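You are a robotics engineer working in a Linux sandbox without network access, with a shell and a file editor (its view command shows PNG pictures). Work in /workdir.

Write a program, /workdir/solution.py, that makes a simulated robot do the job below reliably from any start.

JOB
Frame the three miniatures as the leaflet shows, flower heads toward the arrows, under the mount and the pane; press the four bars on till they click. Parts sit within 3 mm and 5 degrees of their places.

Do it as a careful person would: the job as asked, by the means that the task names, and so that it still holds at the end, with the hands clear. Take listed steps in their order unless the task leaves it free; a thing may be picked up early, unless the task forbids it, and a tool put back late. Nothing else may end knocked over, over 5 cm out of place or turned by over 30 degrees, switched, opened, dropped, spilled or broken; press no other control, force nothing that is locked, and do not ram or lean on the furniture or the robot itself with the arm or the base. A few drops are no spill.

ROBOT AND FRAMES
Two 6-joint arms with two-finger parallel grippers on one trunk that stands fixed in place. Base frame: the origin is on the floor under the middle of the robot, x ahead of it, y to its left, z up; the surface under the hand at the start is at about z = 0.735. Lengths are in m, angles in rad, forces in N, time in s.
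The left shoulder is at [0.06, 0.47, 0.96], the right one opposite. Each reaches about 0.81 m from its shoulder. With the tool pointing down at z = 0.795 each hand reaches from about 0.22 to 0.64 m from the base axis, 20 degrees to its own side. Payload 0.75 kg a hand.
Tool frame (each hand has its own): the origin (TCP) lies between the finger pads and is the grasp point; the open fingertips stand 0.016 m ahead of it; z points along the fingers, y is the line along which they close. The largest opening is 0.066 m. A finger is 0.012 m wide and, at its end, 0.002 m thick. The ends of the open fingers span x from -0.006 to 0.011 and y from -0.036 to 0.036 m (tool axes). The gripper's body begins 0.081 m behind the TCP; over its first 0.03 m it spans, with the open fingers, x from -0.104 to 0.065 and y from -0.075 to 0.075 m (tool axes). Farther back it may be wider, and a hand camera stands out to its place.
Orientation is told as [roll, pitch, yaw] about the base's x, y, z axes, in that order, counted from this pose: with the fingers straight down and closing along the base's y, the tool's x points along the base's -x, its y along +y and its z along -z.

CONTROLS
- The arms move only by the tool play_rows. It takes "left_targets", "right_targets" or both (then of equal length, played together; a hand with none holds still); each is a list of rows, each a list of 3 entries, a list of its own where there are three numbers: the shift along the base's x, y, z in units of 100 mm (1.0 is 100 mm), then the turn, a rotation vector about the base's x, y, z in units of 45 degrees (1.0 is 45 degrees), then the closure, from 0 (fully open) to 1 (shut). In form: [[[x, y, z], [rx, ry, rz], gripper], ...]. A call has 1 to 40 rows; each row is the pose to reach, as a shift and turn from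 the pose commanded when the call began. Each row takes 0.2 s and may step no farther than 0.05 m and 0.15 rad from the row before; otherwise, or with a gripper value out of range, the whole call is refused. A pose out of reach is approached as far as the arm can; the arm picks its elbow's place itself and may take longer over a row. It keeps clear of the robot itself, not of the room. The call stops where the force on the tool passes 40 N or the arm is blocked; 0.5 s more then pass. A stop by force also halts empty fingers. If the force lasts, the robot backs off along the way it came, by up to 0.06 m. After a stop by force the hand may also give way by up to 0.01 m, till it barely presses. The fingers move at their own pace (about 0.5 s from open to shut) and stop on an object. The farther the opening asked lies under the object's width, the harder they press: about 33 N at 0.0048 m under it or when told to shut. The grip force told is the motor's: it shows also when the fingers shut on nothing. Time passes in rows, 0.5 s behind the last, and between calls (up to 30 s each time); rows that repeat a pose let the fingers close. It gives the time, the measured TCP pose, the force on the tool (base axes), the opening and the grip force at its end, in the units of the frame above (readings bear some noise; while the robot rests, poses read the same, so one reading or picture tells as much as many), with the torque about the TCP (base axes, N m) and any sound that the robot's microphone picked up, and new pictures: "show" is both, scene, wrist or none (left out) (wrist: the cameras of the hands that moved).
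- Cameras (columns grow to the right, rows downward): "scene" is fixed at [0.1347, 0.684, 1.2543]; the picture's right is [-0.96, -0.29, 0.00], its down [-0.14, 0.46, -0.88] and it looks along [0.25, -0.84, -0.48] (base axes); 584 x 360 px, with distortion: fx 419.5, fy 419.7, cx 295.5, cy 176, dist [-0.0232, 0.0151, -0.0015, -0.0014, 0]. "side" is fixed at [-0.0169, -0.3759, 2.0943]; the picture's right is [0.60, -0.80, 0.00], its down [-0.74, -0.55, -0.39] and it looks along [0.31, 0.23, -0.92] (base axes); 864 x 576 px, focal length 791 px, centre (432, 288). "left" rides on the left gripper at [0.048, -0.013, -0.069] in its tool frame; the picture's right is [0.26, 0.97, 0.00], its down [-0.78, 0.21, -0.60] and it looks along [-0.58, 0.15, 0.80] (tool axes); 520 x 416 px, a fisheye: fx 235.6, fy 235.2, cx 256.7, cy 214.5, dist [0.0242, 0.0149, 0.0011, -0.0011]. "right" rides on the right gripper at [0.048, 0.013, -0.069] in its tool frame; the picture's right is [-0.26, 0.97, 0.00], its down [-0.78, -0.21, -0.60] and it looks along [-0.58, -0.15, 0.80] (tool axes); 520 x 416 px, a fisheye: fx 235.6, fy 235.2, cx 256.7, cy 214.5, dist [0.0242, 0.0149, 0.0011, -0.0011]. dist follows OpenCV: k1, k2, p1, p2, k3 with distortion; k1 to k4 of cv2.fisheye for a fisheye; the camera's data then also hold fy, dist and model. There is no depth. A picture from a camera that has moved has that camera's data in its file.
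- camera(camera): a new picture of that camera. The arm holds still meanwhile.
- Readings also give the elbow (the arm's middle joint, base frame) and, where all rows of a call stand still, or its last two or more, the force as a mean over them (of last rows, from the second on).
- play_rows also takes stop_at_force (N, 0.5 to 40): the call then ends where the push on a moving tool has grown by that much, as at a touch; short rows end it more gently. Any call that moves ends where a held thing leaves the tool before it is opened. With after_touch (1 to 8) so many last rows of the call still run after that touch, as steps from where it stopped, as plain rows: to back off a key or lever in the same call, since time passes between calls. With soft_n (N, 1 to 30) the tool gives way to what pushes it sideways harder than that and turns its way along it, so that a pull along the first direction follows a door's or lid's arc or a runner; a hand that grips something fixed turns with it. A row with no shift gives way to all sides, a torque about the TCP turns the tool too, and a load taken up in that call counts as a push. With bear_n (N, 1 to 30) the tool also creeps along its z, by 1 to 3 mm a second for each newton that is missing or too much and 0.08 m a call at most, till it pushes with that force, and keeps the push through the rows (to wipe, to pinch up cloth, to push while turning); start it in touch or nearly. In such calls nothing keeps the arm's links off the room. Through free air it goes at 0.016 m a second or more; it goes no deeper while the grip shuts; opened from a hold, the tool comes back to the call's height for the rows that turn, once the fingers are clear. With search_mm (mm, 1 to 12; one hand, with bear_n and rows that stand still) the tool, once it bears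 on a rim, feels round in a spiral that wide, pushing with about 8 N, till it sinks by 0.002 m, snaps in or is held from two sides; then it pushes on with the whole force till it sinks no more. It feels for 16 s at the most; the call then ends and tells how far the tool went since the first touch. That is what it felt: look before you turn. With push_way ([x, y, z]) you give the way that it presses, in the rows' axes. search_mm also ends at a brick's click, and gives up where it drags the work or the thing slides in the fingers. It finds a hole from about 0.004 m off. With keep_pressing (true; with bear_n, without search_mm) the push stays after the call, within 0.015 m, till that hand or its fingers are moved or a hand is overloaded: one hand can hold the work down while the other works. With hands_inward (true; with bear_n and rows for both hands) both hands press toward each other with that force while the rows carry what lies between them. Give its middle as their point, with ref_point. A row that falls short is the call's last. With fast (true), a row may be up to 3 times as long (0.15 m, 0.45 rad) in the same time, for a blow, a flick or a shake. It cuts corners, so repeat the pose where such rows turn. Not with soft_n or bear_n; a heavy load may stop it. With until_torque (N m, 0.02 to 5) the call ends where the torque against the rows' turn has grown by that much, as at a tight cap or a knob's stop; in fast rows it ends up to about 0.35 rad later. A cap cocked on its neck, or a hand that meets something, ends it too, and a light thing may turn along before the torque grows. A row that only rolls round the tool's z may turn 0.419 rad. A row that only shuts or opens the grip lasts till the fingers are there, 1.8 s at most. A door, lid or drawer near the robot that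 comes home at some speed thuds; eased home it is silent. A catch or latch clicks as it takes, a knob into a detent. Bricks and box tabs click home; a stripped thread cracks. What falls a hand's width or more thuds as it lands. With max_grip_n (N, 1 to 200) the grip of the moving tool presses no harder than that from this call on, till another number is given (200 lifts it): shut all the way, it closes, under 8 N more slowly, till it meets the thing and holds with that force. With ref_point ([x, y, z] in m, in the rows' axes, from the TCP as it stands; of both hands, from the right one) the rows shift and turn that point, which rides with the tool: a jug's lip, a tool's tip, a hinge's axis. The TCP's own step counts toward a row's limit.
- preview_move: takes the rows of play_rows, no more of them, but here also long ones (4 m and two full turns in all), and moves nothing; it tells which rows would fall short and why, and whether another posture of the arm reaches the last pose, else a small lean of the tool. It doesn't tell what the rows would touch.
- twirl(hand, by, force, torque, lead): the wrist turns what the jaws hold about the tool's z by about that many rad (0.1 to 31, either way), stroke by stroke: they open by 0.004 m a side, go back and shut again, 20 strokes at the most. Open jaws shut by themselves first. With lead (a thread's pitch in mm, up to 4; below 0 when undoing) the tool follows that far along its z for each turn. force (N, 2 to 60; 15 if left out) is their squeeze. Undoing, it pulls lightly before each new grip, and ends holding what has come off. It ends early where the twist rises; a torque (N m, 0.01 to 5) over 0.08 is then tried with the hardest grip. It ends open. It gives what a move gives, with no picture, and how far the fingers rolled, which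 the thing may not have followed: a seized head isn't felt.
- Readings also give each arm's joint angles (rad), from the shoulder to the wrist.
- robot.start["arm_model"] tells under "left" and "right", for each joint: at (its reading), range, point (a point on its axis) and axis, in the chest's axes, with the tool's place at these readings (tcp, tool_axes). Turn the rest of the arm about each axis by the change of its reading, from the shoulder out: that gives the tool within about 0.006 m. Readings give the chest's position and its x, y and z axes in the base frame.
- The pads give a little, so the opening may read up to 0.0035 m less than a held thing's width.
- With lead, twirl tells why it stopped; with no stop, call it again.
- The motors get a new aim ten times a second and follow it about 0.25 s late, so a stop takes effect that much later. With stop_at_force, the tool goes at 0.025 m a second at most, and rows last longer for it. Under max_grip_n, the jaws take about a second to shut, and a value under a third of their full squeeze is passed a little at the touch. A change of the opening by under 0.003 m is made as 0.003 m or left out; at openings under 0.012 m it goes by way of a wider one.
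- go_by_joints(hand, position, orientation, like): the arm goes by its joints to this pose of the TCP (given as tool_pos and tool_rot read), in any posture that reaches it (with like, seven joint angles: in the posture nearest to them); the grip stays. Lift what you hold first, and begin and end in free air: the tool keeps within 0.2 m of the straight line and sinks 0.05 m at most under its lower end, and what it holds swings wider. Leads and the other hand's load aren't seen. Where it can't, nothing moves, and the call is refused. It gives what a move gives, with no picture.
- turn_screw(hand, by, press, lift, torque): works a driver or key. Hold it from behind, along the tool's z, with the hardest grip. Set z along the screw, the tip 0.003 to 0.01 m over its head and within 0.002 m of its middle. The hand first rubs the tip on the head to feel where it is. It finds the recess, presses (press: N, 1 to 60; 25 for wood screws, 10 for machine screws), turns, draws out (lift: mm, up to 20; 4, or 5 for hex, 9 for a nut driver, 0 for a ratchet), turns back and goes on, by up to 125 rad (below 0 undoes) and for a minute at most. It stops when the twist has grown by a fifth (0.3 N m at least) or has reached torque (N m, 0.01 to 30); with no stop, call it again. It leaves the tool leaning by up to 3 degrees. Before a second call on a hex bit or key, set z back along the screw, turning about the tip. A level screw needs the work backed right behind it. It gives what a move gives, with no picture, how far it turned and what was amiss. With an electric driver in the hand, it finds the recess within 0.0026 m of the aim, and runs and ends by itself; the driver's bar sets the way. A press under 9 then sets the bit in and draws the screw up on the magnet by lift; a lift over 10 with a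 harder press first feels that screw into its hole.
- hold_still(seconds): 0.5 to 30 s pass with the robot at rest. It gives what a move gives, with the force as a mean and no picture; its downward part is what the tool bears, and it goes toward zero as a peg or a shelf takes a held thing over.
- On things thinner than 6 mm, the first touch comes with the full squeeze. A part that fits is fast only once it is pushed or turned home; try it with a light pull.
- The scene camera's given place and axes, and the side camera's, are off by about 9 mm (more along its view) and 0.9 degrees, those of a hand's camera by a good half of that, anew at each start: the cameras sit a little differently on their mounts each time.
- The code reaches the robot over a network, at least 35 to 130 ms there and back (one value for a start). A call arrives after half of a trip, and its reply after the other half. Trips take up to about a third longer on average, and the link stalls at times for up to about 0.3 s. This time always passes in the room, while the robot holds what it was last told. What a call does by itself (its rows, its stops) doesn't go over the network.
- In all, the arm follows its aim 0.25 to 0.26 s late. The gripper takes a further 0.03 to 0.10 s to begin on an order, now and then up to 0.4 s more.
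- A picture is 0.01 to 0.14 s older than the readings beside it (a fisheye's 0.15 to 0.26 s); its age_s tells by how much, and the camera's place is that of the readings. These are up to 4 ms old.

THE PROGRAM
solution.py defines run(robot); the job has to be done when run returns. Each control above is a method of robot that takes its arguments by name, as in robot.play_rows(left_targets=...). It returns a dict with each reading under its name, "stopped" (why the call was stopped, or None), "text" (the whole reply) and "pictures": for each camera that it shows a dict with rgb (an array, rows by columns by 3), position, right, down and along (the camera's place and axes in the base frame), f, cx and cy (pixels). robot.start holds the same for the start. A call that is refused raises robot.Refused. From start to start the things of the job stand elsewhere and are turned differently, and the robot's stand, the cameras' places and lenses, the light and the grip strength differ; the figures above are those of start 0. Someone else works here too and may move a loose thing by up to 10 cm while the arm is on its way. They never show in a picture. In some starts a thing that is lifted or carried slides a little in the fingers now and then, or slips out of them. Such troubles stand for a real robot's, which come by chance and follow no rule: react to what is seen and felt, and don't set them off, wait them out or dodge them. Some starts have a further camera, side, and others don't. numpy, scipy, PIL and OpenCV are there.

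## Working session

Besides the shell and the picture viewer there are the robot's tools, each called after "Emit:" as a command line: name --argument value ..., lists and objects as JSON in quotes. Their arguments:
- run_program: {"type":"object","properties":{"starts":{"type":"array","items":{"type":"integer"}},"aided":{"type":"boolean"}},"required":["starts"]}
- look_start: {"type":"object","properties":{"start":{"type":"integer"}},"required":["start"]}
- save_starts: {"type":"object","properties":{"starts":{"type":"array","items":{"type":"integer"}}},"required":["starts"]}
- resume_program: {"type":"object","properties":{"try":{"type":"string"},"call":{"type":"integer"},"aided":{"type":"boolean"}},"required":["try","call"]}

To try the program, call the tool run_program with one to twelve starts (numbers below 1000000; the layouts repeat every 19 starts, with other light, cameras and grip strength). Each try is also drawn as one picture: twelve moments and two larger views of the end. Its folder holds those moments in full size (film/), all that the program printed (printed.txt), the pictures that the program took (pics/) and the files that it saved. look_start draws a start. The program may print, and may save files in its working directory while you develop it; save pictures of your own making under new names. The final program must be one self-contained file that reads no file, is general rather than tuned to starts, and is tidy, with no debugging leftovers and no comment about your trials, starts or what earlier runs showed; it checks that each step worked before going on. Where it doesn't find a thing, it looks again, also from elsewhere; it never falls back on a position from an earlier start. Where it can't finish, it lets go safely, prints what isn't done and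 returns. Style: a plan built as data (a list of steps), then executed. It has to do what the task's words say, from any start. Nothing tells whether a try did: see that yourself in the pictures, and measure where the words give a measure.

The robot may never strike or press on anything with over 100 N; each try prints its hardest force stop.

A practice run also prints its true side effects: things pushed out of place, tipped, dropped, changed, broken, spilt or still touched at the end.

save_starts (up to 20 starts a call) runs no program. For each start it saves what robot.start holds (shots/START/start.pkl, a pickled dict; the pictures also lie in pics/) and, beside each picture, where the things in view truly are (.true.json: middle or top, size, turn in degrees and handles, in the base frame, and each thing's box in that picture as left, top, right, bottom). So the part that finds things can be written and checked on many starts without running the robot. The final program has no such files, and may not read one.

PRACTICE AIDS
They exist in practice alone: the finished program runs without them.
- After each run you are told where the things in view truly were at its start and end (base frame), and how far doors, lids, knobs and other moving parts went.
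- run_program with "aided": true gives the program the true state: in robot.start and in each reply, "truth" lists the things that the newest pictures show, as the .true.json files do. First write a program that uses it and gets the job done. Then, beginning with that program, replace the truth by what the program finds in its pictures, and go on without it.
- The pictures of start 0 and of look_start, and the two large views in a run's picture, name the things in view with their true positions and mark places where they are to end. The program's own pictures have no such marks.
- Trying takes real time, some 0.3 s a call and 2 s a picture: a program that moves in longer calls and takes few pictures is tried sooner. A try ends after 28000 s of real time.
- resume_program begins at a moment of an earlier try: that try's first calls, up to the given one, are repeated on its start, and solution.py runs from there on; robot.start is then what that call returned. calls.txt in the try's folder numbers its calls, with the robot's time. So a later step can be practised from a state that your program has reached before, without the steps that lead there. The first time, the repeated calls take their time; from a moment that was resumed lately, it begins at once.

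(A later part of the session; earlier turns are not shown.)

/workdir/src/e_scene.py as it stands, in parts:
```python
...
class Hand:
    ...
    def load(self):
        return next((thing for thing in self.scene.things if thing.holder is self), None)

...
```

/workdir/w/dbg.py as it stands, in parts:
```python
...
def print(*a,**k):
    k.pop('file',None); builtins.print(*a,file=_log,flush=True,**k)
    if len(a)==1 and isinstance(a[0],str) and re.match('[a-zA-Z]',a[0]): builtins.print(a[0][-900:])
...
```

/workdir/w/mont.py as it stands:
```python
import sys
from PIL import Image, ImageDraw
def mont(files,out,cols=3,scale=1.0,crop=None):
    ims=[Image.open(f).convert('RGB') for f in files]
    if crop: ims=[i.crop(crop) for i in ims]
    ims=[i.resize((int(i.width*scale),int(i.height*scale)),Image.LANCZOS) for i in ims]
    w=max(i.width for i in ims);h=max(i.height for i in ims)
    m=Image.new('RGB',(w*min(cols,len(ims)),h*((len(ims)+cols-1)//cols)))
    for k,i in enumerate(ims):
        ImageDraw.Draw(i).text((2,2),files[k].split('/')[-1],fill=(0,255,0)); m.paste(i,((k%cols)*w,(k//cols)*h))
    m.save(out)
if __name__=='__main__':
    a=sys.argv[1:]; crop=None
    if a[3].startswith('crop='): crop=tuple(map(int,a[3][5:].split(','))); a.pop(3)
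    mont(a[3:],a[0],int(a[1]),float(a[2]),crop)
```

Emit:
run_program --starts '[280,281,321,322,323,324,325,326,327,328,329,330]' --aided true

```text
start 280: the program ran to its end; ended at 672 s after 593 calls; force stops 0; side effects: none; picture: runs/049_start280/film.png
truly, at the start (base frame, m): triple picture frame middle [0.47, 0.065, 0.751], turned -90.0 degrees; pink cosmos miniature middle [0.366, 0.282, 0.749], turned -93.0 degrees; purple agapanthus miniature middle [0.374, 0.442, 0.749], turned -93.0 degrees; yellow daisy miniature middle [0.37, 0.362, 0.749], turned -93.0 degrees; green window mount middle [0.455, 0.358, 0.75], turned -93.0 degrees; clear pane middle [0.545, 0.353, 0.75], turned -93.0 degrees; long frame bar middle [0.303, -0.261, 0.745], turned -78.0 degrees; long frame bar middle [0.475, -0.22, 0.747], turned -90.0 degrees; short frame bar middle [0.356, 0.108, 0.741], turned 73.0 degrees; short frame bar middle [0.338, 0.017, 0.741], turned -135.0 degrees; board for pictures middle [0.455, 0.358, 0.742], turned -93.0 degrees; board for frame bars middle [0.45, -0.22, 0.738], turned -90.0 degrees; leaflet middle [0.672, 0.065, 0.882], turned -90.0 degrees
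truly, at the end (base frame, m): triple picture frame middle [0.472, 0.064, 0.751], turned -90.0 degrees; pink cosmos miniature middle [0.472, 0.123, 0.752], turned -90.0 degrees; purple agapanthus miniature middle [0.471, 0.065, 0.752], turned -90.0 degrees; yellow daisy miniature middle [0.471, 0.004, 0.752], turned -90.0 degrees; green window mount middle [0.473, 0.064, 0.756], turned 90.0 degrees; clear pane middle [0.472, 0.065, 0.758], turned -90.0 degrees; long frame bar middle [0.509, 0.064, 0.767], turned -90.0 degrees; long frame bar middle [0.435, 0.064, 0.767], turned -90.0 degrees; short frame bar middle [0.473, 0.166, 0.767], turned 90.0 degrees; short frame bar middle [0.472, -0.038, 0.767], turned 90.0 degrees; board for pictures middle [0.455, 0.358, 0.742], turned -93.0 degrees; board for frame bars middle [0.45, -0.22, 0.738], turned -90.0 degrees
lay the second short bar in: the second short bar slid in the jaws
Done.
robot time 672 real 1132 cpu 131 looks 185

start 281: the program ran to its end; ended at 679 s after 659 calls; force stops 0; side effects: none; picture: runs/049_start281/film.png
truly, at the start (base frame, m): triple picture frame middle [0.405, 0.017, 0.751], turned -76.0 degrees; pink cosmos miniature middle [0.282, 0.234, 0.749], turned -93.0 degrees; purple agapanthus miniature middle [0.291, 0.394, 0.749], turned -93.0 degrees; yellow daisy miniature middle [0.287, 0.314, 0.749], turned -93.0 degrees; green window mount middle [0.372, 0.31, 0.75], turned -93.0 degrees; clear pane middle [0.462, 0.305, 0.75], turned -93.0 degrees; long frame bar middle [0.253, -0.257, 0.745], turned -74.0 degrees; long frame bar middle [0.425, -0.264, 0.747], turned -90.0 degrees; short frame bar middle [0.235, 0.038, 0.741], turned -165.0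 degrees; short frame bar middle [0.502, -0.358, 0.747], turned -95.0 degrees; leaflet middle [0.609, -0.007, 0.882], turned -90.0 degrees; board for pictures middle [0.372, 0.31, 0.742], turned -93.0 degrees; board for frame bars middle [0.4, -0.264, 0.738], turned -90.0 degrees
truly, at the end (base frame, m): triple picture frame middle [0.407, 0.018, 0.751], turned -76.0 degrees; pink cosmos miniature middle [0.392, 0.075, 0.752], turned -76.0 degrees; purple agapanthus miniature middle [0.407, 0.018, 0.752], turned -76.0 degrees; yellow daisy miniature middle [0.421, -0.04, 0.752], turned -76.0 degrees; green window mount middle [0.407, 0.018, 0.756], turned 104.0 degrees; clear pane middle [0.406, 0.019, 0.758], turned 105.0 degrees; long frame bar middle [0.371, 0.009, 0.767], turned -76.0 degrees; long frame bar middle [0.443, 0.027, 0.767], turned 104.0 degrees; short frame bar middle [0.382, 0.117, 0.767], turned -75.0 degrees; short frame bar middle [0.433, -0.081, 0.767], turned 104.0 degrees; board for pictures middle [0.372, 0.31, 0.742], turned -93.0 degrees; board for frame bars middle [0.4, -0.264, 0.738], turned -90.0 degrees
lay the purple miniature in: the purple miniature slipped out of the left hand
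lay the first short bar in: the first short bar slid in the jaws
lay the first short bar in: the first short bar slid in the jaws
Done.
robot time 680 real 1158 cpu 132 looks 223

start 321: the program ran to its end; ended at 634 s after 583 calls; force stops 0; side effects: none; picture: runs/049_start321/film.png
truly, at the start (base frame, m): triple picture frame middle [0.434, -0.127, 0.751], turned -98.0 degrees; pink cosmos miniature middle [0.317, 0.076, 0.749], turned -86.0 degrees; purple agapanthus miniature middle [0.306, 0.236, 0.749], turned -86.0 degrees; yellow daisy miniature middle [0.312, 0.156, 0.749], turned -86.0 degrees; green window mount middle [0.396, 0.161, 0.75], turned -86.0 degrees; clear pane middle [0.486, 0.167, 0.75], turned -86.0 degrees; long frame bar middle [0.484, -0.416, 0.747], turned -93.0 degrees; long frame bar middle [0.424, -0.412, 0.747], turned -93.0 degrees; short frame bar middle [0.594, -0.455, 0.741], turned -163.0 degrees; short frame bar middle [0.289, -0.09, 0.741], turned 135.0 degrees; board for frame bars middle [0.4, -0.411, 0.738], turned -93.0 degrees; board for pictures middle [0.396, 0.161, 0.742], turned -86.0 degrees; leaflet middle [0.614, -0.131, 0.882], turned -89.0 degrees; leaflet middle [0.624, -0.365, 1.417], turned -90.0 degrees
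truly, at the end (base frame, m): triple picture frame middle [0.438, -0.124, 0.751], turned -98.0 degrees; pink cosmos miniature middle [0.429, -0.184, 0.752], turned -98.0 degrees; purple agapanthus miniature middle [0.437, -0.125, 0.752], turned -98.0 degrees; yellow daisy miniature middle [0.445, -0.065, 0.752], turned -98.0 degrees; green window mount middle [0.438, -0.125, 0.756], turned -98.0 degrees; clear pane middle [0.437, -0.125, 0.758], turned -98.0 degrees; long frame bar middle [0.401, -0.119, 0.767], turned -98.0 degrees; long frame bar middle [0.474, -0.129, 0.767], turned -98.0 degrees; short frame bar middle [0.452, -0.023, 0.767], turned -98.0 degrees; short frame bar middle [0.423, -0.225, 0.767], turned -98.0 degrees; board for frame bars middle [0.4, -0.411, 0.738], turned -93.0 degrees; board for pictures middle [0.396, 0.161, 0.742], turned -86.0 degrees
lay the first long bar in: the first long bar is not where it was
Done.
robot time 634 real 970 cpu 95 looks 173

start 322: the program ran to its end; ended at 669 s after 631 calls; force stops 0; side effects: none; picture: runs/049_start322/film.png
truly, at the start (base frame, m): triple picture frame middle [0.484, 0.025, 0.751], turned -88.0 degrees; pink cosmos miniature middle [0.334, 0.225, 0.749], turned -91.0 degrees; purple agapanthus miniature middle [0.338, 0.385, 0.749], turned -91.0 degrees; yellow daisy miniature middle [0.336, 0.305, 0.749], turned -91.0 degrees; green window mount middle [0.421, 0.303, 0.75], turned -91.0 degrees; clear pane middle [0.511, 0.301, 0.75], turned -91.0 degrees; long frame bar middle [0.577, -0.309, 0.747], turned -53.0 degrees; long frame bar middle [0.462, -0.248, 0.747], turned -89.0 degrees; short frame bar middle [0.341, 0.051, 0.741],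 turned 168.0 degrees; short frame bar middle [0.397, -0.349, 0.747], turned 85.0 degrees; board for pictures middle [0.421, 0.303, 0.742], turned -91.0 degrees; board for frame bars middle [0.437, -0.249, 0.738], turned -89.0 degrees; leaflet middle [0.662, 0.019, 0.882], turned -91.0 degrees
truly, at the end (base frame, m): triple picture frame middle [0.483, 0.025, 0.751], turned -89.0 degrees; pink cosmos miniature middle [0.482, 0.085, 0.752], turned -89.0 degrees; purple agapanthus miniature middle [0.483, 0.025, 0.752], turned -89.0 degrees; yellow daisy miniature middle [0.485, -0.035, 0.752], turned -89.0 degrees; green window mount middle [0.482, 0.024, 0.756], turned -89.0 degrees; clear pane middle [0.483, 0.026, 0.758], turned -89.0 degrees; long frame bar middle [0.52, 0.026, 0.767], turned 91.0 degrees; long frame bar middle [0.446, 0.025, 0.767], turned -89.0 degrees; short frame bar middle [0.482, 0.127, 0.767], turned 91.0 degrees; short frame bar middle [0.485, -0.077, 0.767], turned 91.0 degrees; board for pictures middle [0.421, 0.303, 0.742], turned -91.0 degrees; board for frame bars middle [0.437, -0.249, 0.738], turned -89.0 degrees
Done.
robot time 669 real 1195 cpu 126 looks 192

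start 323: the program ran to its end; ended at 825 s after 761 calls; force stops 0; side effects: none; picture: runs/049_start323/film.png
truly, at the start (base frame, m): triple picture frame middle [0.453, -0.128, 0.751], turned -82.0 degrees; pink cosmos miniature middle [0.368, 0.078, 0.749], turned -83.0 degrees; purple agapanthus miniature middle [0.348, 0.237, 0.749], turned -83.0 degrees; yellow daisy miniature middle [0.358, 0.157, 0.749], turned -83.0 degrees; green window mount middle [0.442, 0.168, 0.75], turned -83.0 degrees; clear pane middle [0.532, 0.179, 0.75], turned -83.0 degrees; long frame bar middle [0.557, -0.261, 0.746], turned -92.0 degrees; long frame bar middle [0.454, -0.428, 0.747], turned -97.0 degrees; short frame bar middle [0.684, -0.451, 0.741], turned -102.0 degrees; short frame bar middle [0.338, -0.13, 0.741], turned 25.0 degrees; board for pictures middle [0.442, 0.168, 0.742], turned -83.0 degrees; leaflet middle [0.672, -0.135, 0.882], turned -90.0 degrees; board for frame bars middle [0.429, -0.425, 0.738], turned -97.0 degrees
truly, at the end (base frame, m): triple picture frame middle [0.452, -0.128, 0.751], turned -82.0 degrees; pink cosmos miniature middle [0.443, -0.069, 0.752], turned -82.0 degrees; purple agapanthus miniature middle [0.451, -0.129, 0.752], turned -82.0 degrees; yellow daisy miniature middle [0.46, -0.188, 0.752], turned -82.0 degrees; green window mount middle [0.452, -0.128, 0.756], turned -82.0 degrees; clear pane middle [0.452, -0.128, 0.758], turned -82.0 degrees; long frame bar middle [0.488, -0.123, 0.767], turned -82.0 degrees; long frame bar middle [0.415, -0.133, 0.767], turned -82.0 degrees; short frame bar middle [0.438, -0.027, 0.767], turned -82.0 degrees; short frame bar middle [0.466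, -0.229, 0.767], turned 99.0 degrees; board for frame bars middle [0.429, -0.425, 0.738], turned -97.0 degrees; board for pictures middle [0.442, 0.168, 0.742], turned -83.0 degrees
lay the first long bar in: the first long bar moved as the fingers came down
lay the first short bar in: the first short bar slid in the jaws
lay the first short bar in: the first short bar slid in the jaws
Done.
robot time 825 real 1228 cpu 119 looks 228

start 324: the program ran to its end; ended at 597 s after 565 calls; force stops 0; side effects: none; picture: runs/049_start324/film.png
truly, at the start (base frame, m): triple picture frame middle [0.404, -0.031, 0.751], turned -85.0 degrees; pink cosmos miniature middle [0.327, 0.172, 0.749], turned -83.0 degrees; purple agapanthus miniature middle [0.309, 0.331, 0.749], turned -83.0 degrees; yellow daisy miniature middle [0.318, 0.252, 0.749], turned -83.0 degrees; green window mount middle [0.402, 0.262, 0.75], turned -83.0 degrees; clear pane middle [0.492, 0.272, 0.75], turned -83.0 degrees; long frame bar middle [0.496, -0.154, 0.746], turned 89.0 degrees; long frame bar middle [0.4, -0.317, 0.747], turned -96.0 degrees; short frame bar middle [0.293, -0.298, 0.747], turned 72.0 degrees; short frame bar middle [0.277, -0.182, 0.747], turned -142.0 degrees; board for pictures middle [0.402, 0.262, 0.742], turned -83.0 degrees; board for frame bars middle [0.375, -0.315, 0.738], turned -96.0 degrees; leaflet middle [0.622, -0.035, 0.882], turned -90.0 degrees
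truly, at the end (base frame, m): triple picture frame middle [0.407, -0.03, 0.751], turned -84.0 degrees; pink cosmos miniature middle [0.402, 0.029, 0.752], turned -84.0 degrees; purple agapanthus miniature middle [0.408, -0.03, 0.752], turned -85.0 degrees; yellow daisy miniature middle [0.412, -0.089, 0.752], turned -84.0 degrees; green window mount middle [0.408, -0.029, 0.756], turned -84.0 degrees; clear pane middle [0.406, -0.03, 0.758], turned -84.0 degrees; long frame bar middle [0.371, -0.033, 0.767], turned 96.0 degrees; long frame bar middle [0.444, -0.026, 0.767], turned 96.0 degrees; short frame bar middle [0.397, 0.072, 0.767], turned -84.0 degrees; short frame bar middle [0.417, -0.131, 0.767], turned -85.0 degrees; board for frame bars middle [0.375, -0.315, 0.738], turned -96.0 degrees; board for pictures middle [0.402, 0.262, 0.742], turned -83.0 degrees
lay the second short bar in: the second short bar slid in the jaws
Done.
robot time 597 real 1064 cpu 114 looks 180

start 325: the program ran to its end; ended at 665 s after 650 calls; force stops 0; side effects: none; picture: runs/049_start325/film.png
truly, at the start (base frame, m): triple picture frame middle [0.416, -0.122, 0.751], turned -86.0 degrees; pink cosmos miniature middle [0.306, 0.08, 0.749], turned -89.0 degrees; purple agapanthus miniature middle [0.302, 0.24, 0.749], turned -89.0 degrees; yellow daisy miniature middle [0.304, 0.16, 0.749], turned -89.0 degrees; green window mount middle [0.389, 0.162, 0.75], turned -89.0 degrees; clear pane middle [0.479, 0.164, 0.75], turned -89.0 degrees; long frame bar middle [0.553, -0.5, 0.746], turned -129.0 degrees; long frame bar middle [0.425, -0.438, 0.747], turned -93.0 degrees; short frame bar middle [0.289, -0.076, 0.741], turned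 -170.0 degrees; short frame bar middle [0.323, -0.3, 0.747], turned 102.0 degrees; board for frame bars middle [0.4, -0.437, 0.738], turned -93.0 degrees; board for pictures middle [0.389, 0.162, 0.742], turned -89.0 degrees; leaflet middle [0.616, -0.132, 0.882], turned -91.0 degrees; leaflet middle [0.624, -0.365, 1.417], turned -90.0 degrees
truly, at the end (base frame, m): triple picture frame middle [0.417, -0.12, 0.751], turned -85.0 degrees; pink cosmos miniature middle [0.412, -0.06, 0.752], turned -85.0 degrees; purple agapanthus miniature middle [0.416, -0.119, 0.752], turned -85.0 degrees; yellow daisy miniature middle [0.421, -0.179, 0.752], turned -86.0 degrees; green window mount middle [0.417, -0.119, 0.756], turned -85.0 degrees; clear pane middle [0.418, -0.121, 0.758], turned -85.0 degrees; long frame bar middle [0.454, -0.117, 0.767], turned -85.0 degrees; long frame bar middle [0.38, -0.123, 0.767], turned -85.0 degrees; short frame bar middle [0.425, -0.221, 0.767], turned -85.0 degrees; short frame bar middle [0.408, -0.018, 0.767], turned -86.0 degrees; board for frame bars middle [0.4, -0.437, 0.738], turned -93.0 degrees; board for pictures middle [0.389, 0.162, 0.742], turned -89.0 degrees
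lay the pink miniature in: the pink miniature slipped out of the right hand
Done.
robot time 665 real 1097 cpu 109 looks 192

start 326: the program ran to its end; ended at 828 s after 802 calls; force stops 0; side effects: none; picture: runs/049_start326/film.png
truly, at the start (base frame, m): triple picture frame middle [0.52, -0.135, 0.751], turned -90.0 degrees; pink cosmos miniature middle [0.403, 0.057, 0.749], turned -86.0 degrees; purple agapanthus miniature middle [0.392, 0.217, 0.749], turned -86.0 degrees; yellow daisy miniature middle [0.397, 0.137, 0.749], turned -86.0 degrees; green window mount middle [0.482, 0.143, 0.75], turned -86.0 degrees; clear pane middle [0.572, 0.149, 0.75], turned -86.0 degrees; long frame bar middle [0.573, -0.42, 0.747], turned -89.0 degrees; long frame bar middle [0.513, -0.42, 0.747], turned -89.0 degrees; short frame bar middle [0.613, -0.191, 0.741], turned 80.0 degrees; short frame bar middle [0.408, -0.098, 0.741], turned 149.0 degrees; board for pictures middle [0.482, 0.143, 0.742], turned -86.0 degrees; board for frame bars middle [0.489, -0.421, 0.738], turned -89.0 degrees; leaflet middle [0.722, -0.135, 0.882], turned -90.0 degrees
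truly, at the end (base frame, m): triple picture frame middle [0.522, -0.134, 0.751], turned -90.0 degrees; pink cosmos miniature middle [0.522, -0.074, 0.752], turned -90.0 degrees; purple agapanthus miniature middle [0.521, -0.135, 0.752], turned -90.0 degrees; yellow daisy miniature middle [0.521, -0.194, 0.752], turned -90.0 degrees; green window mount middle [0.521, -0.135, 0.756], turned -90.0 degrees; clear pane middle [0.521, -0.133, 0.758], turned -90.0 degrees; long frame bar middle [0.559, -0.134, 0.767], turned -90.0 degrees; long frame bar middle [0.485, -0.134, 0.767], turned -90.0 degrees; short frame bar middle [0.522, -0.032, 0.767], turned 90.0 degrees; short frame bar middle [0.521, -0.236, 0.767], turned 90.0 degrees; board for frame bars middle [0.489, -0.421, 0.738], turned -89.0 degrees
lay the pane in: the pane slipped out of the left hand
lay the first short bar in: the first short bar slid in the jaws
Done.
robot time 828 real 1164 cpu 123 looks 234

start 327: the program ran to its end; ended at 831 s after 762 calls; force stops 0; side effects: none; picture: runs/049_start327/film.png
truly, at the start (base frame, m): triple picture frame middle [0.496, -0.025, 0.751], turned -92.0 degrees; pink cosmos miniature middle [0.37, 0.168, 0.749], turned -87.0 degrees; purple agapanthus miniature middle [0.362, 0.328, 0.749], turned -87.0 degrees; yellow daisy miniature middle [0.366, 0.248, 0.749], turned -87.0 degrees; green window mount middle [0.451, 0.252, 0.75], turned -87.0 degrees; clear pane middle [0.541, 0.257, 0.75], turned -87.0 degrees; long frame bar middle [0.543, -0.378, 0.747], turned -93.0 degrees; long frame bar middle [0.477, -0.33, 0.747], turned -87.0 degrees; short frame bar middle [0.33, -0.137, 0.741], turned 35.0 degrees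; short frame bar middle [0.395, -0.092, 0.741], turned 141.0 degrees; board for frame bars middle [0.452, -0.331, 0.738], turned -87.0 degrees; board for pictures middle [0.451, 0.252, 0.742], turned -87.0 degrees; leaflet middle [0.666, -0.045, 0.882], turned -88.0 degrees
truly, at the end (base frame, m): triple picture frame middle [0.497, -0.023, 0.751], turned -92.0 degrees; pink cosmos miniature middle [0.499, 0.037, 0.752], turned -92.0 degrees; purple agapanthus miniature middle [0.497, -0.023, 0.752], turned -92.0 degrees; yellow daisy miniature middle [0.496, -0.083, 0.752], turned -92.0 degrees; green window mount middle [0.497, -0.023, 0.756], turned -92.0 degrees; clear pane middle [0.497, -0.023, 0.758], turned -92.0 degrees; long frame bar middle [0.534, -0.024, 0.767], turned -92.0 degrees; long frame bar middle [0.46, -0.022, 0.767], turned 88.0 degrees; short frame bar middle [0.494, -0.125, 0.767], turned 88.0 degrees; short frame bar middle [0.5, 0.079, 0.767], turned 88.0 degrees; board for frame bars middle [0.452, -0.331, 0.738], turned -87.0 degrees; board for pictures middle [0.451, 0.252, 0.742], turned -87.0 degrees
lay the second short bar in: the second short bar slid in the jaws
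Done.
robot time 831 real 1276 cpu 127 looks 212

start 328: the program ran to its end; ended at 606 s after 564 calls; force stops 0; side effects: none; picture: runs/049_start328/film.png
truly, at the start (base frame, m): triple picture frame middle [0.412, -0.073, 0.751], turned -91.0 degrees; pink cosmos miniature middle [0.31, 0.134, 0.749], turned -94.0 degrees; purple agapanthus miniature middle [0.322, 0.293, 0.749], turned -94.0 degrees; yellow daisy miniature middle [0.316, 0.213, 0.749], turned -94.0 degrees; green window mount middle [0.401, 0.207, 0.75], turned -94.0 degrees; clear pane middle [0.491, 0.2, 0.75], turned -94.0 degrees; long frame bar middle [0.244, -0.378, 0.741], turned 89.0 degrees; long frame bar middle [0.425, -0.37, 0.747], turned -90.0 degrees; short frame bar middle [0.532, -0.37, 0.745], turned -172.0 degrees; short frame bar middle [0.364, -0.287, 0.747], turned -81.0 degrees; board for pictures middle [0.401, 0.207, 0.742], turned -94.0 degrees; board for frame bars middle [0.4, -0.37, 0.738], turned -90.0 degrees; leaflet middle [0.615, -0.081, 0.882], turned -89.0 degrees
truly, at the end (base frame, m): triple picture frame middle [0.412, -0.071, 0.751], turned -92.0 degrees; pink cosmos miniature middle [0.414, -0.011, 0.752], turned -92.0 degrees; purple agapanthus miniature middle [0.411, -0.07, 0.752], turned -92.0 degrees; yellow daisy miniature middle [0.41, -0.132, 0.752], turned -92.0 degrees; green window mount middle [0.411, -0.071, 0.756], turned -92.0 degrees; clear pane middle [0.412, -0.072, 0.758], turned -91.0 degrees; long frame bar middle [0.449, -0.073, 0.767], turned -92.0 degrees; long frame bar middle [0.375, -0.07, 0.767], turned -92.0 degrees; short frame bar middle [0.408, -0.173, 0.767], turned -91.0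 degrees; short frame bar middle [0.415, 0.031, 0.767], turned 88.0 degrees; board for frame bars middle [0.4, -0.37, 0.738], turned -90.0 degrees; board for pictures middle [0.401, 0.207, 0.742], turned -94.0 degrees
Done.
robot time 606 real 1042 cpu 117 looks 182

start 329: the program ran to its end; ended at 1023 s after 886 calls; force stops 0; side effects: none; picture: runs/049_start329/film.png
truly, at the start (base frame, m): triple picture frame middle [0.501, -0.076, 0.751], turned -96.0 degrees; pink cosmos miniature middle [0.428, 0.127, 0.749], turned -86.0 degrees; purple agapanthus miniature middle [0.416, 0.287, 0.749], turned -86.0 degrees; yellow daisy miniature middle [0.422, 0.207, 0.749], turned -86.0 degrees; green window mount middle [0.507, 0.213, 0.75], turned -86.0 degrees; clear pane middle [0.597, 0.22, 0.75], turned -86.0 degrees; long frame bar middle [0.604, -0.431, 0.747], turned -127.0 degrees; long frame bar middle [0.508, -0.378, 0.747], turned -92.0 degrees; short frame bar middle [0.403, -0.395, 0.747], turned -131.0 degrees; short frame bar middle [0.604, -0.156, 0.741], turned 101.0 degrees; board for pictures middle [0.507, 0.213, 0.742], turned -86.0 degrees; board for frame bars middle [0.484, -0.377, 0.738], turned -92.0 degrees; leaflet middle [0.722, -0.085, 0.882], turned -90.0 degrees
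truly, at the end (base frame, m): triple picture frame middle [0.502, -0.077, 0.751], turned -95.0 degrees; pink cosmos miniature middle [0.507, -0.017, 0.752], turned -95.0 degrees; purple agapanthus miniature middle [0.502, -0.077, 0.752], turned -95.0 degrees; yellow daisy miniature middle [0.496, -0.137, 0.752], turned -95.0 degrees; green window mount middle [0.502, -0.076, 0.756], turned -95.0 degrees; clear pane middle [0.501, -0.077, 0.758], turned -95.0 degrees; long frame bar middle [0.538, -0.08, 0.767], turned -95.0 degrees; long frame bar middle [0.465, -0.074, 0.767], turned 85.0 degrees; short frame bar middle [0.511, 0.025, 0.767], turned -95.0 degrees; short frame bar middle [0.492, -0.178, 0.767], turned 85.0 degrees; board for frame bars middle [0.483, -0.377, 0.738], turned -92.0 degrees; board for pictures middle [0.507, 0.213, 0.742], turned -86.0 degrees
lay the pink miniature in: the pink miniature slipped out of the left hand
lay the mount in: the mount slid in the jaws
lay the mount in: the mount slid in the jaws
Done.
robot time 1023 real 1456 cpu 140 looks 245

start 330: the program ran to its end; ended at 997 s after 845 calls; force stops 0; side effects: none; picture: runs/049_start330/film.png
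truly, at the start (base frame, m): triple picture frame middle [0.473, 0.077, 0.751], turned -95.0 degrees; pink cosmos miniature middle [0.38, 0.283, 0.749], turned -85.0 degrees; purple agapanthus miniature middle [0.366, 0.442, 0.749], turned -85.0 degrees; yellow daisy miniature middle [0.373, 0.363, 0.749], turned -85.0 degrees; green window mount middle [0.458, 0.37, 0.75], turned -85.0 degrees; clear pane middle [0.547, 0.377, 0.75], turned -85.0 degrees; long frame bar middle [0.617, -0.18, 0.746], turned -179.0 degrees; long frame bar middle [0.475, -0.22, 0.747], turned -90.0 degrees; short frame bar middle [0.307, -0.222, 0.745], turned 113.0 degrees; short frame bar middle [0.324, 0.022, 0.741], turned 156.0 degrees; board for pictures middle [0.458, 0.37, 0.742], turned -85.0 degrees; board for frame bars middle [0.45, -0.22, 0.738], turned -90.0 degrees; leaflet middle [0.672, 0.065, 0.882], turned -90.0 degrees
truly, at the end (base frame, m): triple picture frame middle [0.474, 0.076, 0.751], turned -96.0 degrees; pink cosmos miniature middle [0.481, 0.136, 0.752], turned -96.0 degrees; purple agapanthus miniature middle [0.474, 0.076, 0.752], turned -96.0 degrees; yellow daisy miniature middle [0.468, 0.017, 0.752], turned -96.0 degrees; green window mount middle [0.473, 0.077, 0.756], turned 84.0 degrees; clear pane middle [0.473, 0.077, 0.758], turned -96.0 degrees; long frame bar middle [0.511, 0.073, 0.767], turned -96.0 degrees; long frame bar middle [0.437, 0.08, 0.767], turned -96.0 degrees; short frame bar middle [0.464, -0.025, 0.767], turned -95.0 degrees; short frame bar middle [0.484, 0.178, 0.767], turned -96.0 degrees; board for pictures middle [0.458, 0.369, 0.742], turned -85.0 degrees; board for frame bars middle [0.45, -0.22, 0.738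], turned -90.0 degrees
lay the mount in: the mount slipped out of the left hand
lay the pane in: the pane slipped out of the left hand
feel that the pane lies flat: the pane lies on the rim
lay the second long bar in: the second long bar is not where it was
Done.
robot time 997 real 1537 cpu 167 looks 233
```

```bash
cd /workdir; ls runs | tail -13; for f in runs/049_*/log.txt; do echo "$f F=$(grep -c 'lower False' $f) body=$(grep -c "robot's body" $f) rub=$(grep -o RUB $f | wc -l) $(grep 'hues' $f | tail -1)"; done
```

```text
048_start320
049_start280
049_start281
049_start321
049_start322
049_start323
049_start324
049_start325
049_start326
049_start327
049_start328
049_start329
049_start330
runs/049_start280/log.txt F=1 body=0 rub=0    hues [[9.0, -0.0, 4.0], [1.0, 3.0, -3.0], [2.0, -14.0, 15.0]]
runs/049_start281/log.txt F=6 body=0 rub=0    hues [[10.0, -1.0, 5.0], [1.0, 3.0, -3.0], [2.0, -16.0, 18.0]]
runs/049_start321/log.txt F=0 body=0 rub=0    hues [[4.0, -18.0, 20.0], [0.0, -1.0, 1.0], [8.0, -0.0, 4.0]]
runs/049_start322/log.txt F=3 body=0 rub=1    hues [[10.0, -1.0, 4.0], [0.0, 3.0, -3.0], [2.0, -14.0, 15.0]]
runs/049_start323/log.txt F=4 body=0 rub=0    hues [[10.0, -0.0, 4.0], [1.0, 3.0, -3.0], [2.0, -16.0, 17.0]]
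runs/049_start324/log.txt F=2 body=0 rub=0    hues [[9.0, -1.0, 4.0], [1.0, 3.0, -3.0], [2.0, -15.0, 16.0]]
runs/049_start325/log.txt F=1 body=0 rub=1    hues [[8.0, -0.0, 4.0], [0.0, 3.0, -3.0], [2.0, -13.0, 14.0]]
runs/049_start326/log.txt F=2 body=0 rub=0    hues [[10.0, -1.0, 4.0], [1.0, 3.0, -3.0], [1.0, -15.0, 16.0]]
runs/049_start327/log.txt F=2 body=0 rub=2    hues [[9.0, -1.0, 4.0], [1.0, 3.0, -3.0], [2.0, -14.0, 16.0]]
runs/049_start328/log.txt F=0 body=0 rub=0    hues [[10.0, -0.0, 4.0], [0.0, 3.0, -3.0], [2.0, -15.0, 16.0]]
runs/049_start329/log.txt F=4 body=0 rub=2    hues [[8.0, -0.0, 4.0], [1.0, 3.0, -3.0], [1.0, -13.0, 14.0]]
runs/049_start330/log.txt F=2 body=0 rub=3    hues [[9.0, -1.0, 5.0], [0.0, 2.0, -2.0], [1.0, -14.0, 16.0]]
```

View /workdir/runs/049_start321/film.png

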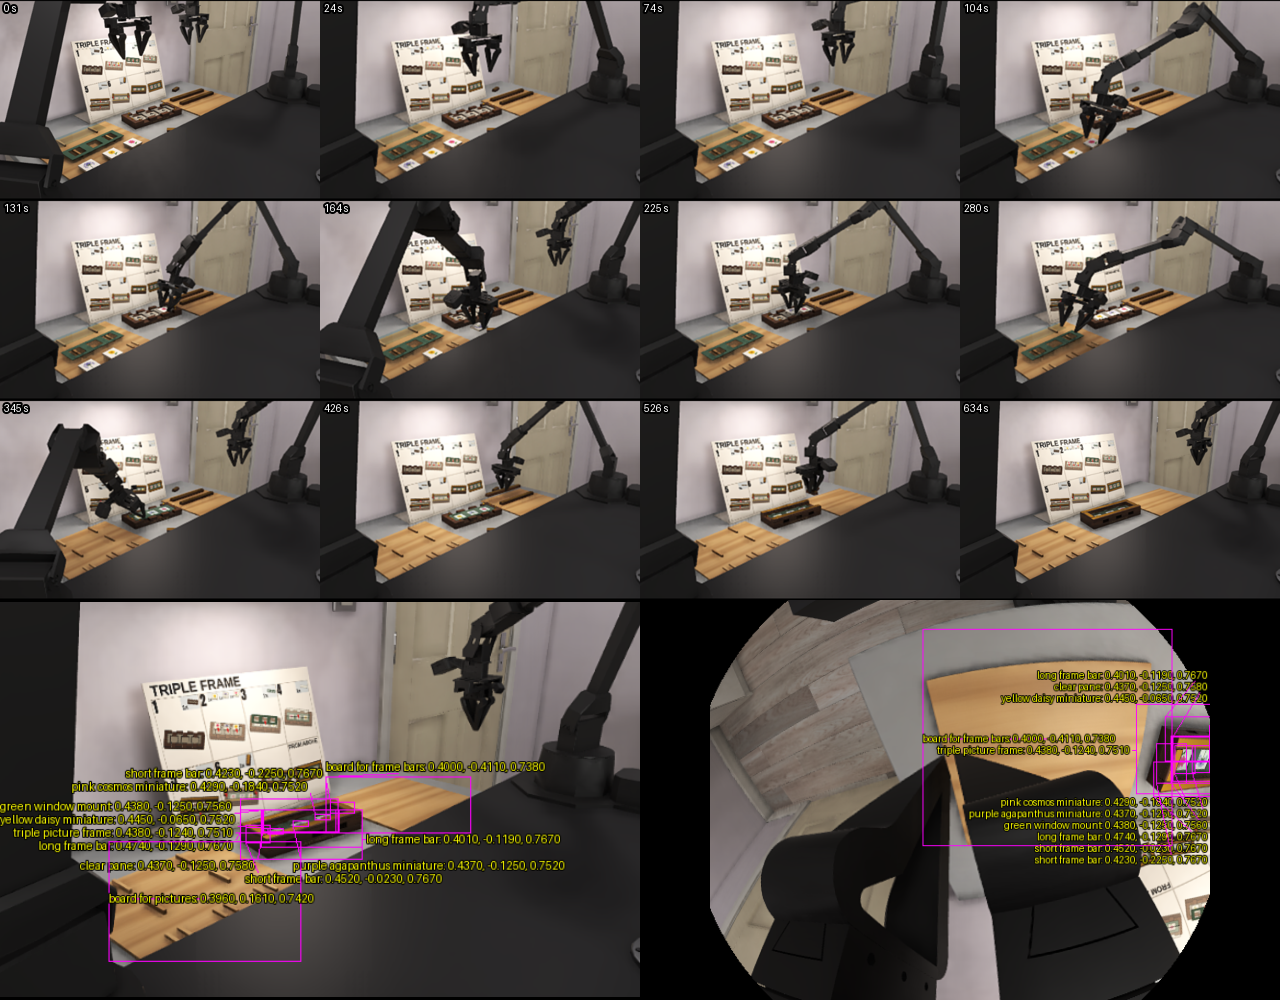

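```bash
cd /workdir; for s in 321 322; do grep -n -B1 hues runs/049_start$s/log.txt | cut -c1-120; tail -4 runs/049_start$s/log.txt | cut -c1-120; done; for f in runs/04[18]_*/log.txt runs/03[78]_*/log.txt; do echo "$f $(grep 'hues' $f | tail -1)"; done | awk '{ $2=""; print }' | python3 -c "
import sys,ast,itertools,numpy as np
for l in sys.stdin:
    f,h=l.split(None,1); h=np.array(ast.literal_eval(h.strip())); sc={o:h[o,range(3)].sum() for o in itertools.permutations(range(3))}; b=sorted(sc,key=sc.get)
    if b[-1]!=(0,1,2): print(f,b[-1],sc[b[-1]]-sc[b[-2]],h.tolist())
"
```

```text
5- L3 t=20 c15 n0 frame:150/1.00(7.0mm,1.1d)
6:   hues [[4.0, -18.0, 20.0], [0.0, -1.0, 1.0], [8.0, -0.0, 4.0]]
   [ 1.6  1.9 -1.2] 16N
 L173 t=626 c582 n5 frame:191/0.99
Done.
robot time 634 real 970 cpu 95 looks 173
5- L3 t=13 c9 n0 frame:113/0.98(12.3mm,1.6d)
6:   hues [[10.0, -1.0, 4.0], [0.0, 3.0, -3.0], [2.0, -14.0, 15.0]]
   [ 0.9  0.5 -1.1] 12N
 L192 t=662 c630 n4 frame:411/0.98
Done.
robot time 669 real 1195 cpu 126 looks 192
runs/041_start302/log.txt (1, 2, 0) 5.0 [[0.0, -1.0, 1.0], [8.0, -1.0, 4.0], [1.0, 3.0, -3.0]]
runs/041_start308/log.txt (1, 2, 0) 2.0 [[3.0, -2.0, 3.0], [5.0, -0.0, 3.0], [0.0, 3.0, -3.0]]
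runs/041_start309/log.txt (2, 1, 0) 8.0 [[4.0, -16.0, 19.0], [2.0, -1.0, 2.0], [10.0, -1.0, 5.0]]
runs/048_start316/log.txt (2, 1, 0) 10.0 [[3.0, -15.0, 17.0], [0.0, -1.0, 1.0], [10.0, -1.0, 4.0]]
```

```bash
cd /workdir; python3 - <<'E'
import pickle,cv2,numpy as np,glob
ims=[]
for r,n in (('049_start321',3),('049_start322',3),('048_start316',None),('041_start302',None),('041_start308',None),('041_start309',None)):
    L=open(f'runs/{r}/log.txt').read().split('\n'); i=[k for k,l in enumerate(L) if 'hues' in l][-1]; n=int(L[i-1].split()[0][1:])
    d=pickle.load(open(f'runs/{r}/L{n:03d}.pkl','rb')); im=cv2.imdecode(d['rgb'],1)[...,::-1].copy()
    cv2.putText(im,r,(5,15),0,.5,(0,255,0)); ims.append(im)
cv2.imwrite('/tmp/m.png',cv2.resize(np.vstack([np.hstack(ims[:3]),np.hstack(ims[3:])]),None,fx=1.25,fy=1.25,interpolation=cv2.INTER_CUBIC))
E
```

```text
(no output)
```

View /tmp/m.png

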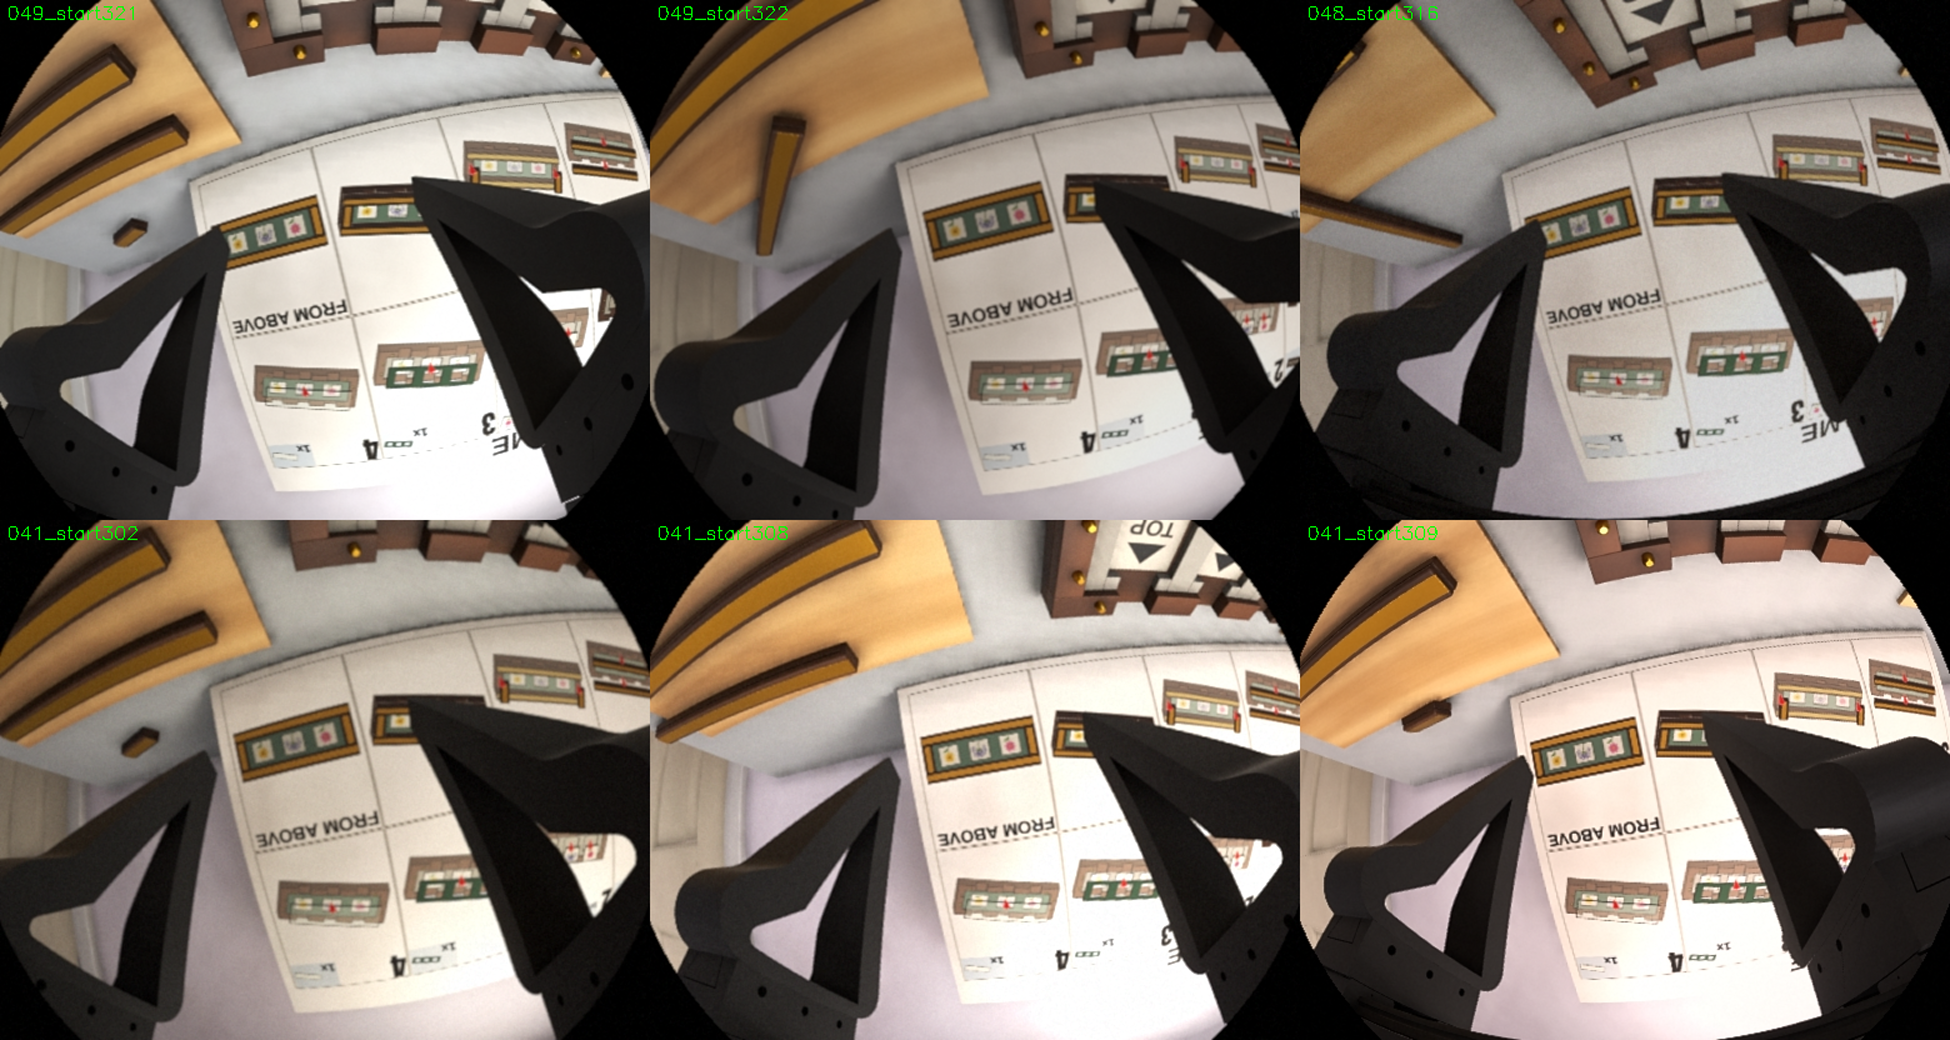

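```bash
cd /workdir; ls shots/278 shots/278/pics shots/283/pics; python3 - <<'E'
import json,cv2,numpy as np,glob
ims=[]
for s in (278,283):
    f=glob.glob(f'shots/{s}/pics/*scene.png')[0]; im=cv2.imread(f); t=json.load(open(f[:-4]+'.true.json'))
    t=t if isinstance(t,list) else next(v for v in t.values() if isinstance(v,list))
    b=[x for x in t if x['name']=='leaflet'][0]; print(b)
    l,tp,r,bt=[int(x) for x in b['box']]; ims.append(cv2.resize(im[max(tp-5,0):bt+5,max(l-5,0):r+5],(900,800),interpolation=cv2.INTER_LANCZOS4))
cv2.imwrite('/tmp/m.png',np.hstack(ims))
E
python3 w/mont.py /tmp/m2.png 3 0.62 runs/049_start321/L00[123].jpg runs/041_start302/L00[123].jpg; head -8 runs/049_start321/log.txt runs/041_start302/log.txt runs/048_start316/log.txt runs/041_start308/log.txt runs/041_start309/log.txt runs/049_start322/log.txt| cut -c1-150
```

```text
shots/278:
pics
start.pkl

shots/278/pics:
000_left.json
000_left.png
000_left.true.json
000_right.json
000_right.png
000_right.true.json
000_scene.json
000_scene.png
000_scene.true.json
000_side.json
000_side.png
000_side.true.json

shots/283/pics:
000_left.json
000_left.png
000_left.true.json
000_right.json
000_right.png
000_right.true.json
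000_scene.json
000_scene.png
000_scene.true.json
000_side.json
000_side.png
000_side.true.json
{'name': 'leaflet', 'centre': [0.622, -0.085, 0.882], 'size': [0.42, 0.121, 0.295], 'yaw': -90.0, 'tilt': 0, 'foot_top_z': [0.735, 1.03], 'box': [106, 18, 262, 214]}
{'name': 'leaflet', 'centre': [0.614, -0.131, 0.882], 'size': [0.42, 0.121, 0.295], 'yaw': -89.0, 'tilt': 0, 'foot_top_z': [0.735, 1.03], 'box': [340, 58, 464, 256]}
==> runs/049_start321/log.txt <==
 L1 t=11 c7 n0 
   found frame [ 441.9 -128.5  735. ] -97 tilt 0
 L2 t=16 c11 n0 frame:179/0.95
   found leaflet [560.6 -78.9 736. ] -89 tilt 76
 L3 t=20 c15 n0 frame:150/1.00(7.0mm,1.1d)
   hues [[4.0, -18.0, 20.0], [0.0, -1.0, 1.0], [8.0, -0.0, 4.0]]
 L4 t=24 c19 n0 frame:177/0.95
   found one board [402.2 158.1 735. ] -87 tilt 0

==> runs/041_start302/log.txt <==
 L1 t=11 c5 n0 
   found frame [ 442.4 -128.4  735. ] -97 tilt 0
 L2 t=14 c7 n0 frame:198/0.94
   found leaflet [ 562.  -108.8  735.9] -89 tilt 76
 L3 t=20 c11 n0 frame:94/0.96(4.8mm,0.8d)
   hues [[0.0, -1.0, 1.0], [8.0, -1.0, 4.0], [1.0, 3.0, -3.0]]
 L4 t=24 c15 n0 frame:195/0.94
   found one board [402.8 157.8 735. ] -87 tilt 0

==> runs/048_start316/log.txt <==
#### DROPS {'bar': 0.6}
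 L1 t=8 c5 n0 
   found frame [448.6 -89.  735. ] -82 tilt 0
 L2 t=10 c7 n0 frame:208/0.95
   found leaflet [566.3 -31.3 736. ] -89 tilt 75
 L3 t=15 c11 n0 frame:175/0.99(8.3mm,0.9d)
   hues [[3.0, -15.0, 17.0], [0.0, -1.0, 1.0], [10.0, -1.0, 4.0]]
 L4 t=18 c15 n0 frame:211/0.94

==> runs/041_start308/log.txt <==
 L1 t=7 c3 n0 
   found frame [493.5 -48.1 735. ] -97 tilt 0
 L2 t=12 c7 n0 frame:237/0.98(1.6mm,0.2d)
   found leaflet [602.3 -43.8 735.8] -92 tilt 76
 L3 t=15 c9 n0 frame:180/1.00(17.7mm,2.3d)
   hues [[3.0, -2.0, 3.0], [5.0, -0.0, 3.0], [0.0, 3.0, -3.0]]
 L4 t=18 c11 n0 frame:237/0.98
   found pink miniature [374.  161.8 744. ] -88 tilt 1

==> runs/041_start309/log.txt <==
 L1 t=8 c3 n0 
   found frame [412.7 -81.7 735. ] -93 tilt 0
 L2 t=12 c5 n0 frame:265/0.98
   found leaflet [557.6 -44.1 736. ] -91 tilt 76
 L3 t=16 c7 n0 frame:98/0.99(6.9mm,0.8d)
   hues [[4.0, -16.0, 19.0], [2.0, -1.0, 2.0], [10.0, -1.0, 5.0]]
 L4 t=19 c11 n0 frame:260/0.98
   found mount [405.3 203.9 748.1] -95 tilt 1

==> runs/049_start322/log.txt <==
 L1 t=7 c5 n0 
   found frame [482.4  32.2 735. ] -87 tilt 0
 L2 t=10 c7 n0 frame:192/0.98
   found leaflet [603.6  32.  736. ] -89 tilt 76
 L3 t=13 c9 n0 frame:113/0.98(12.3mm,1.6d)
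   hues [[10.0, -1.0, 4.0], [0.0, 3.0, -3.0], [2.0, -14.0, 15.0]]
 L4 t=17 c13 n0 frame:206/0.98
   found first short bar [339.6  52.9 739. ] -102 tilt 3
```

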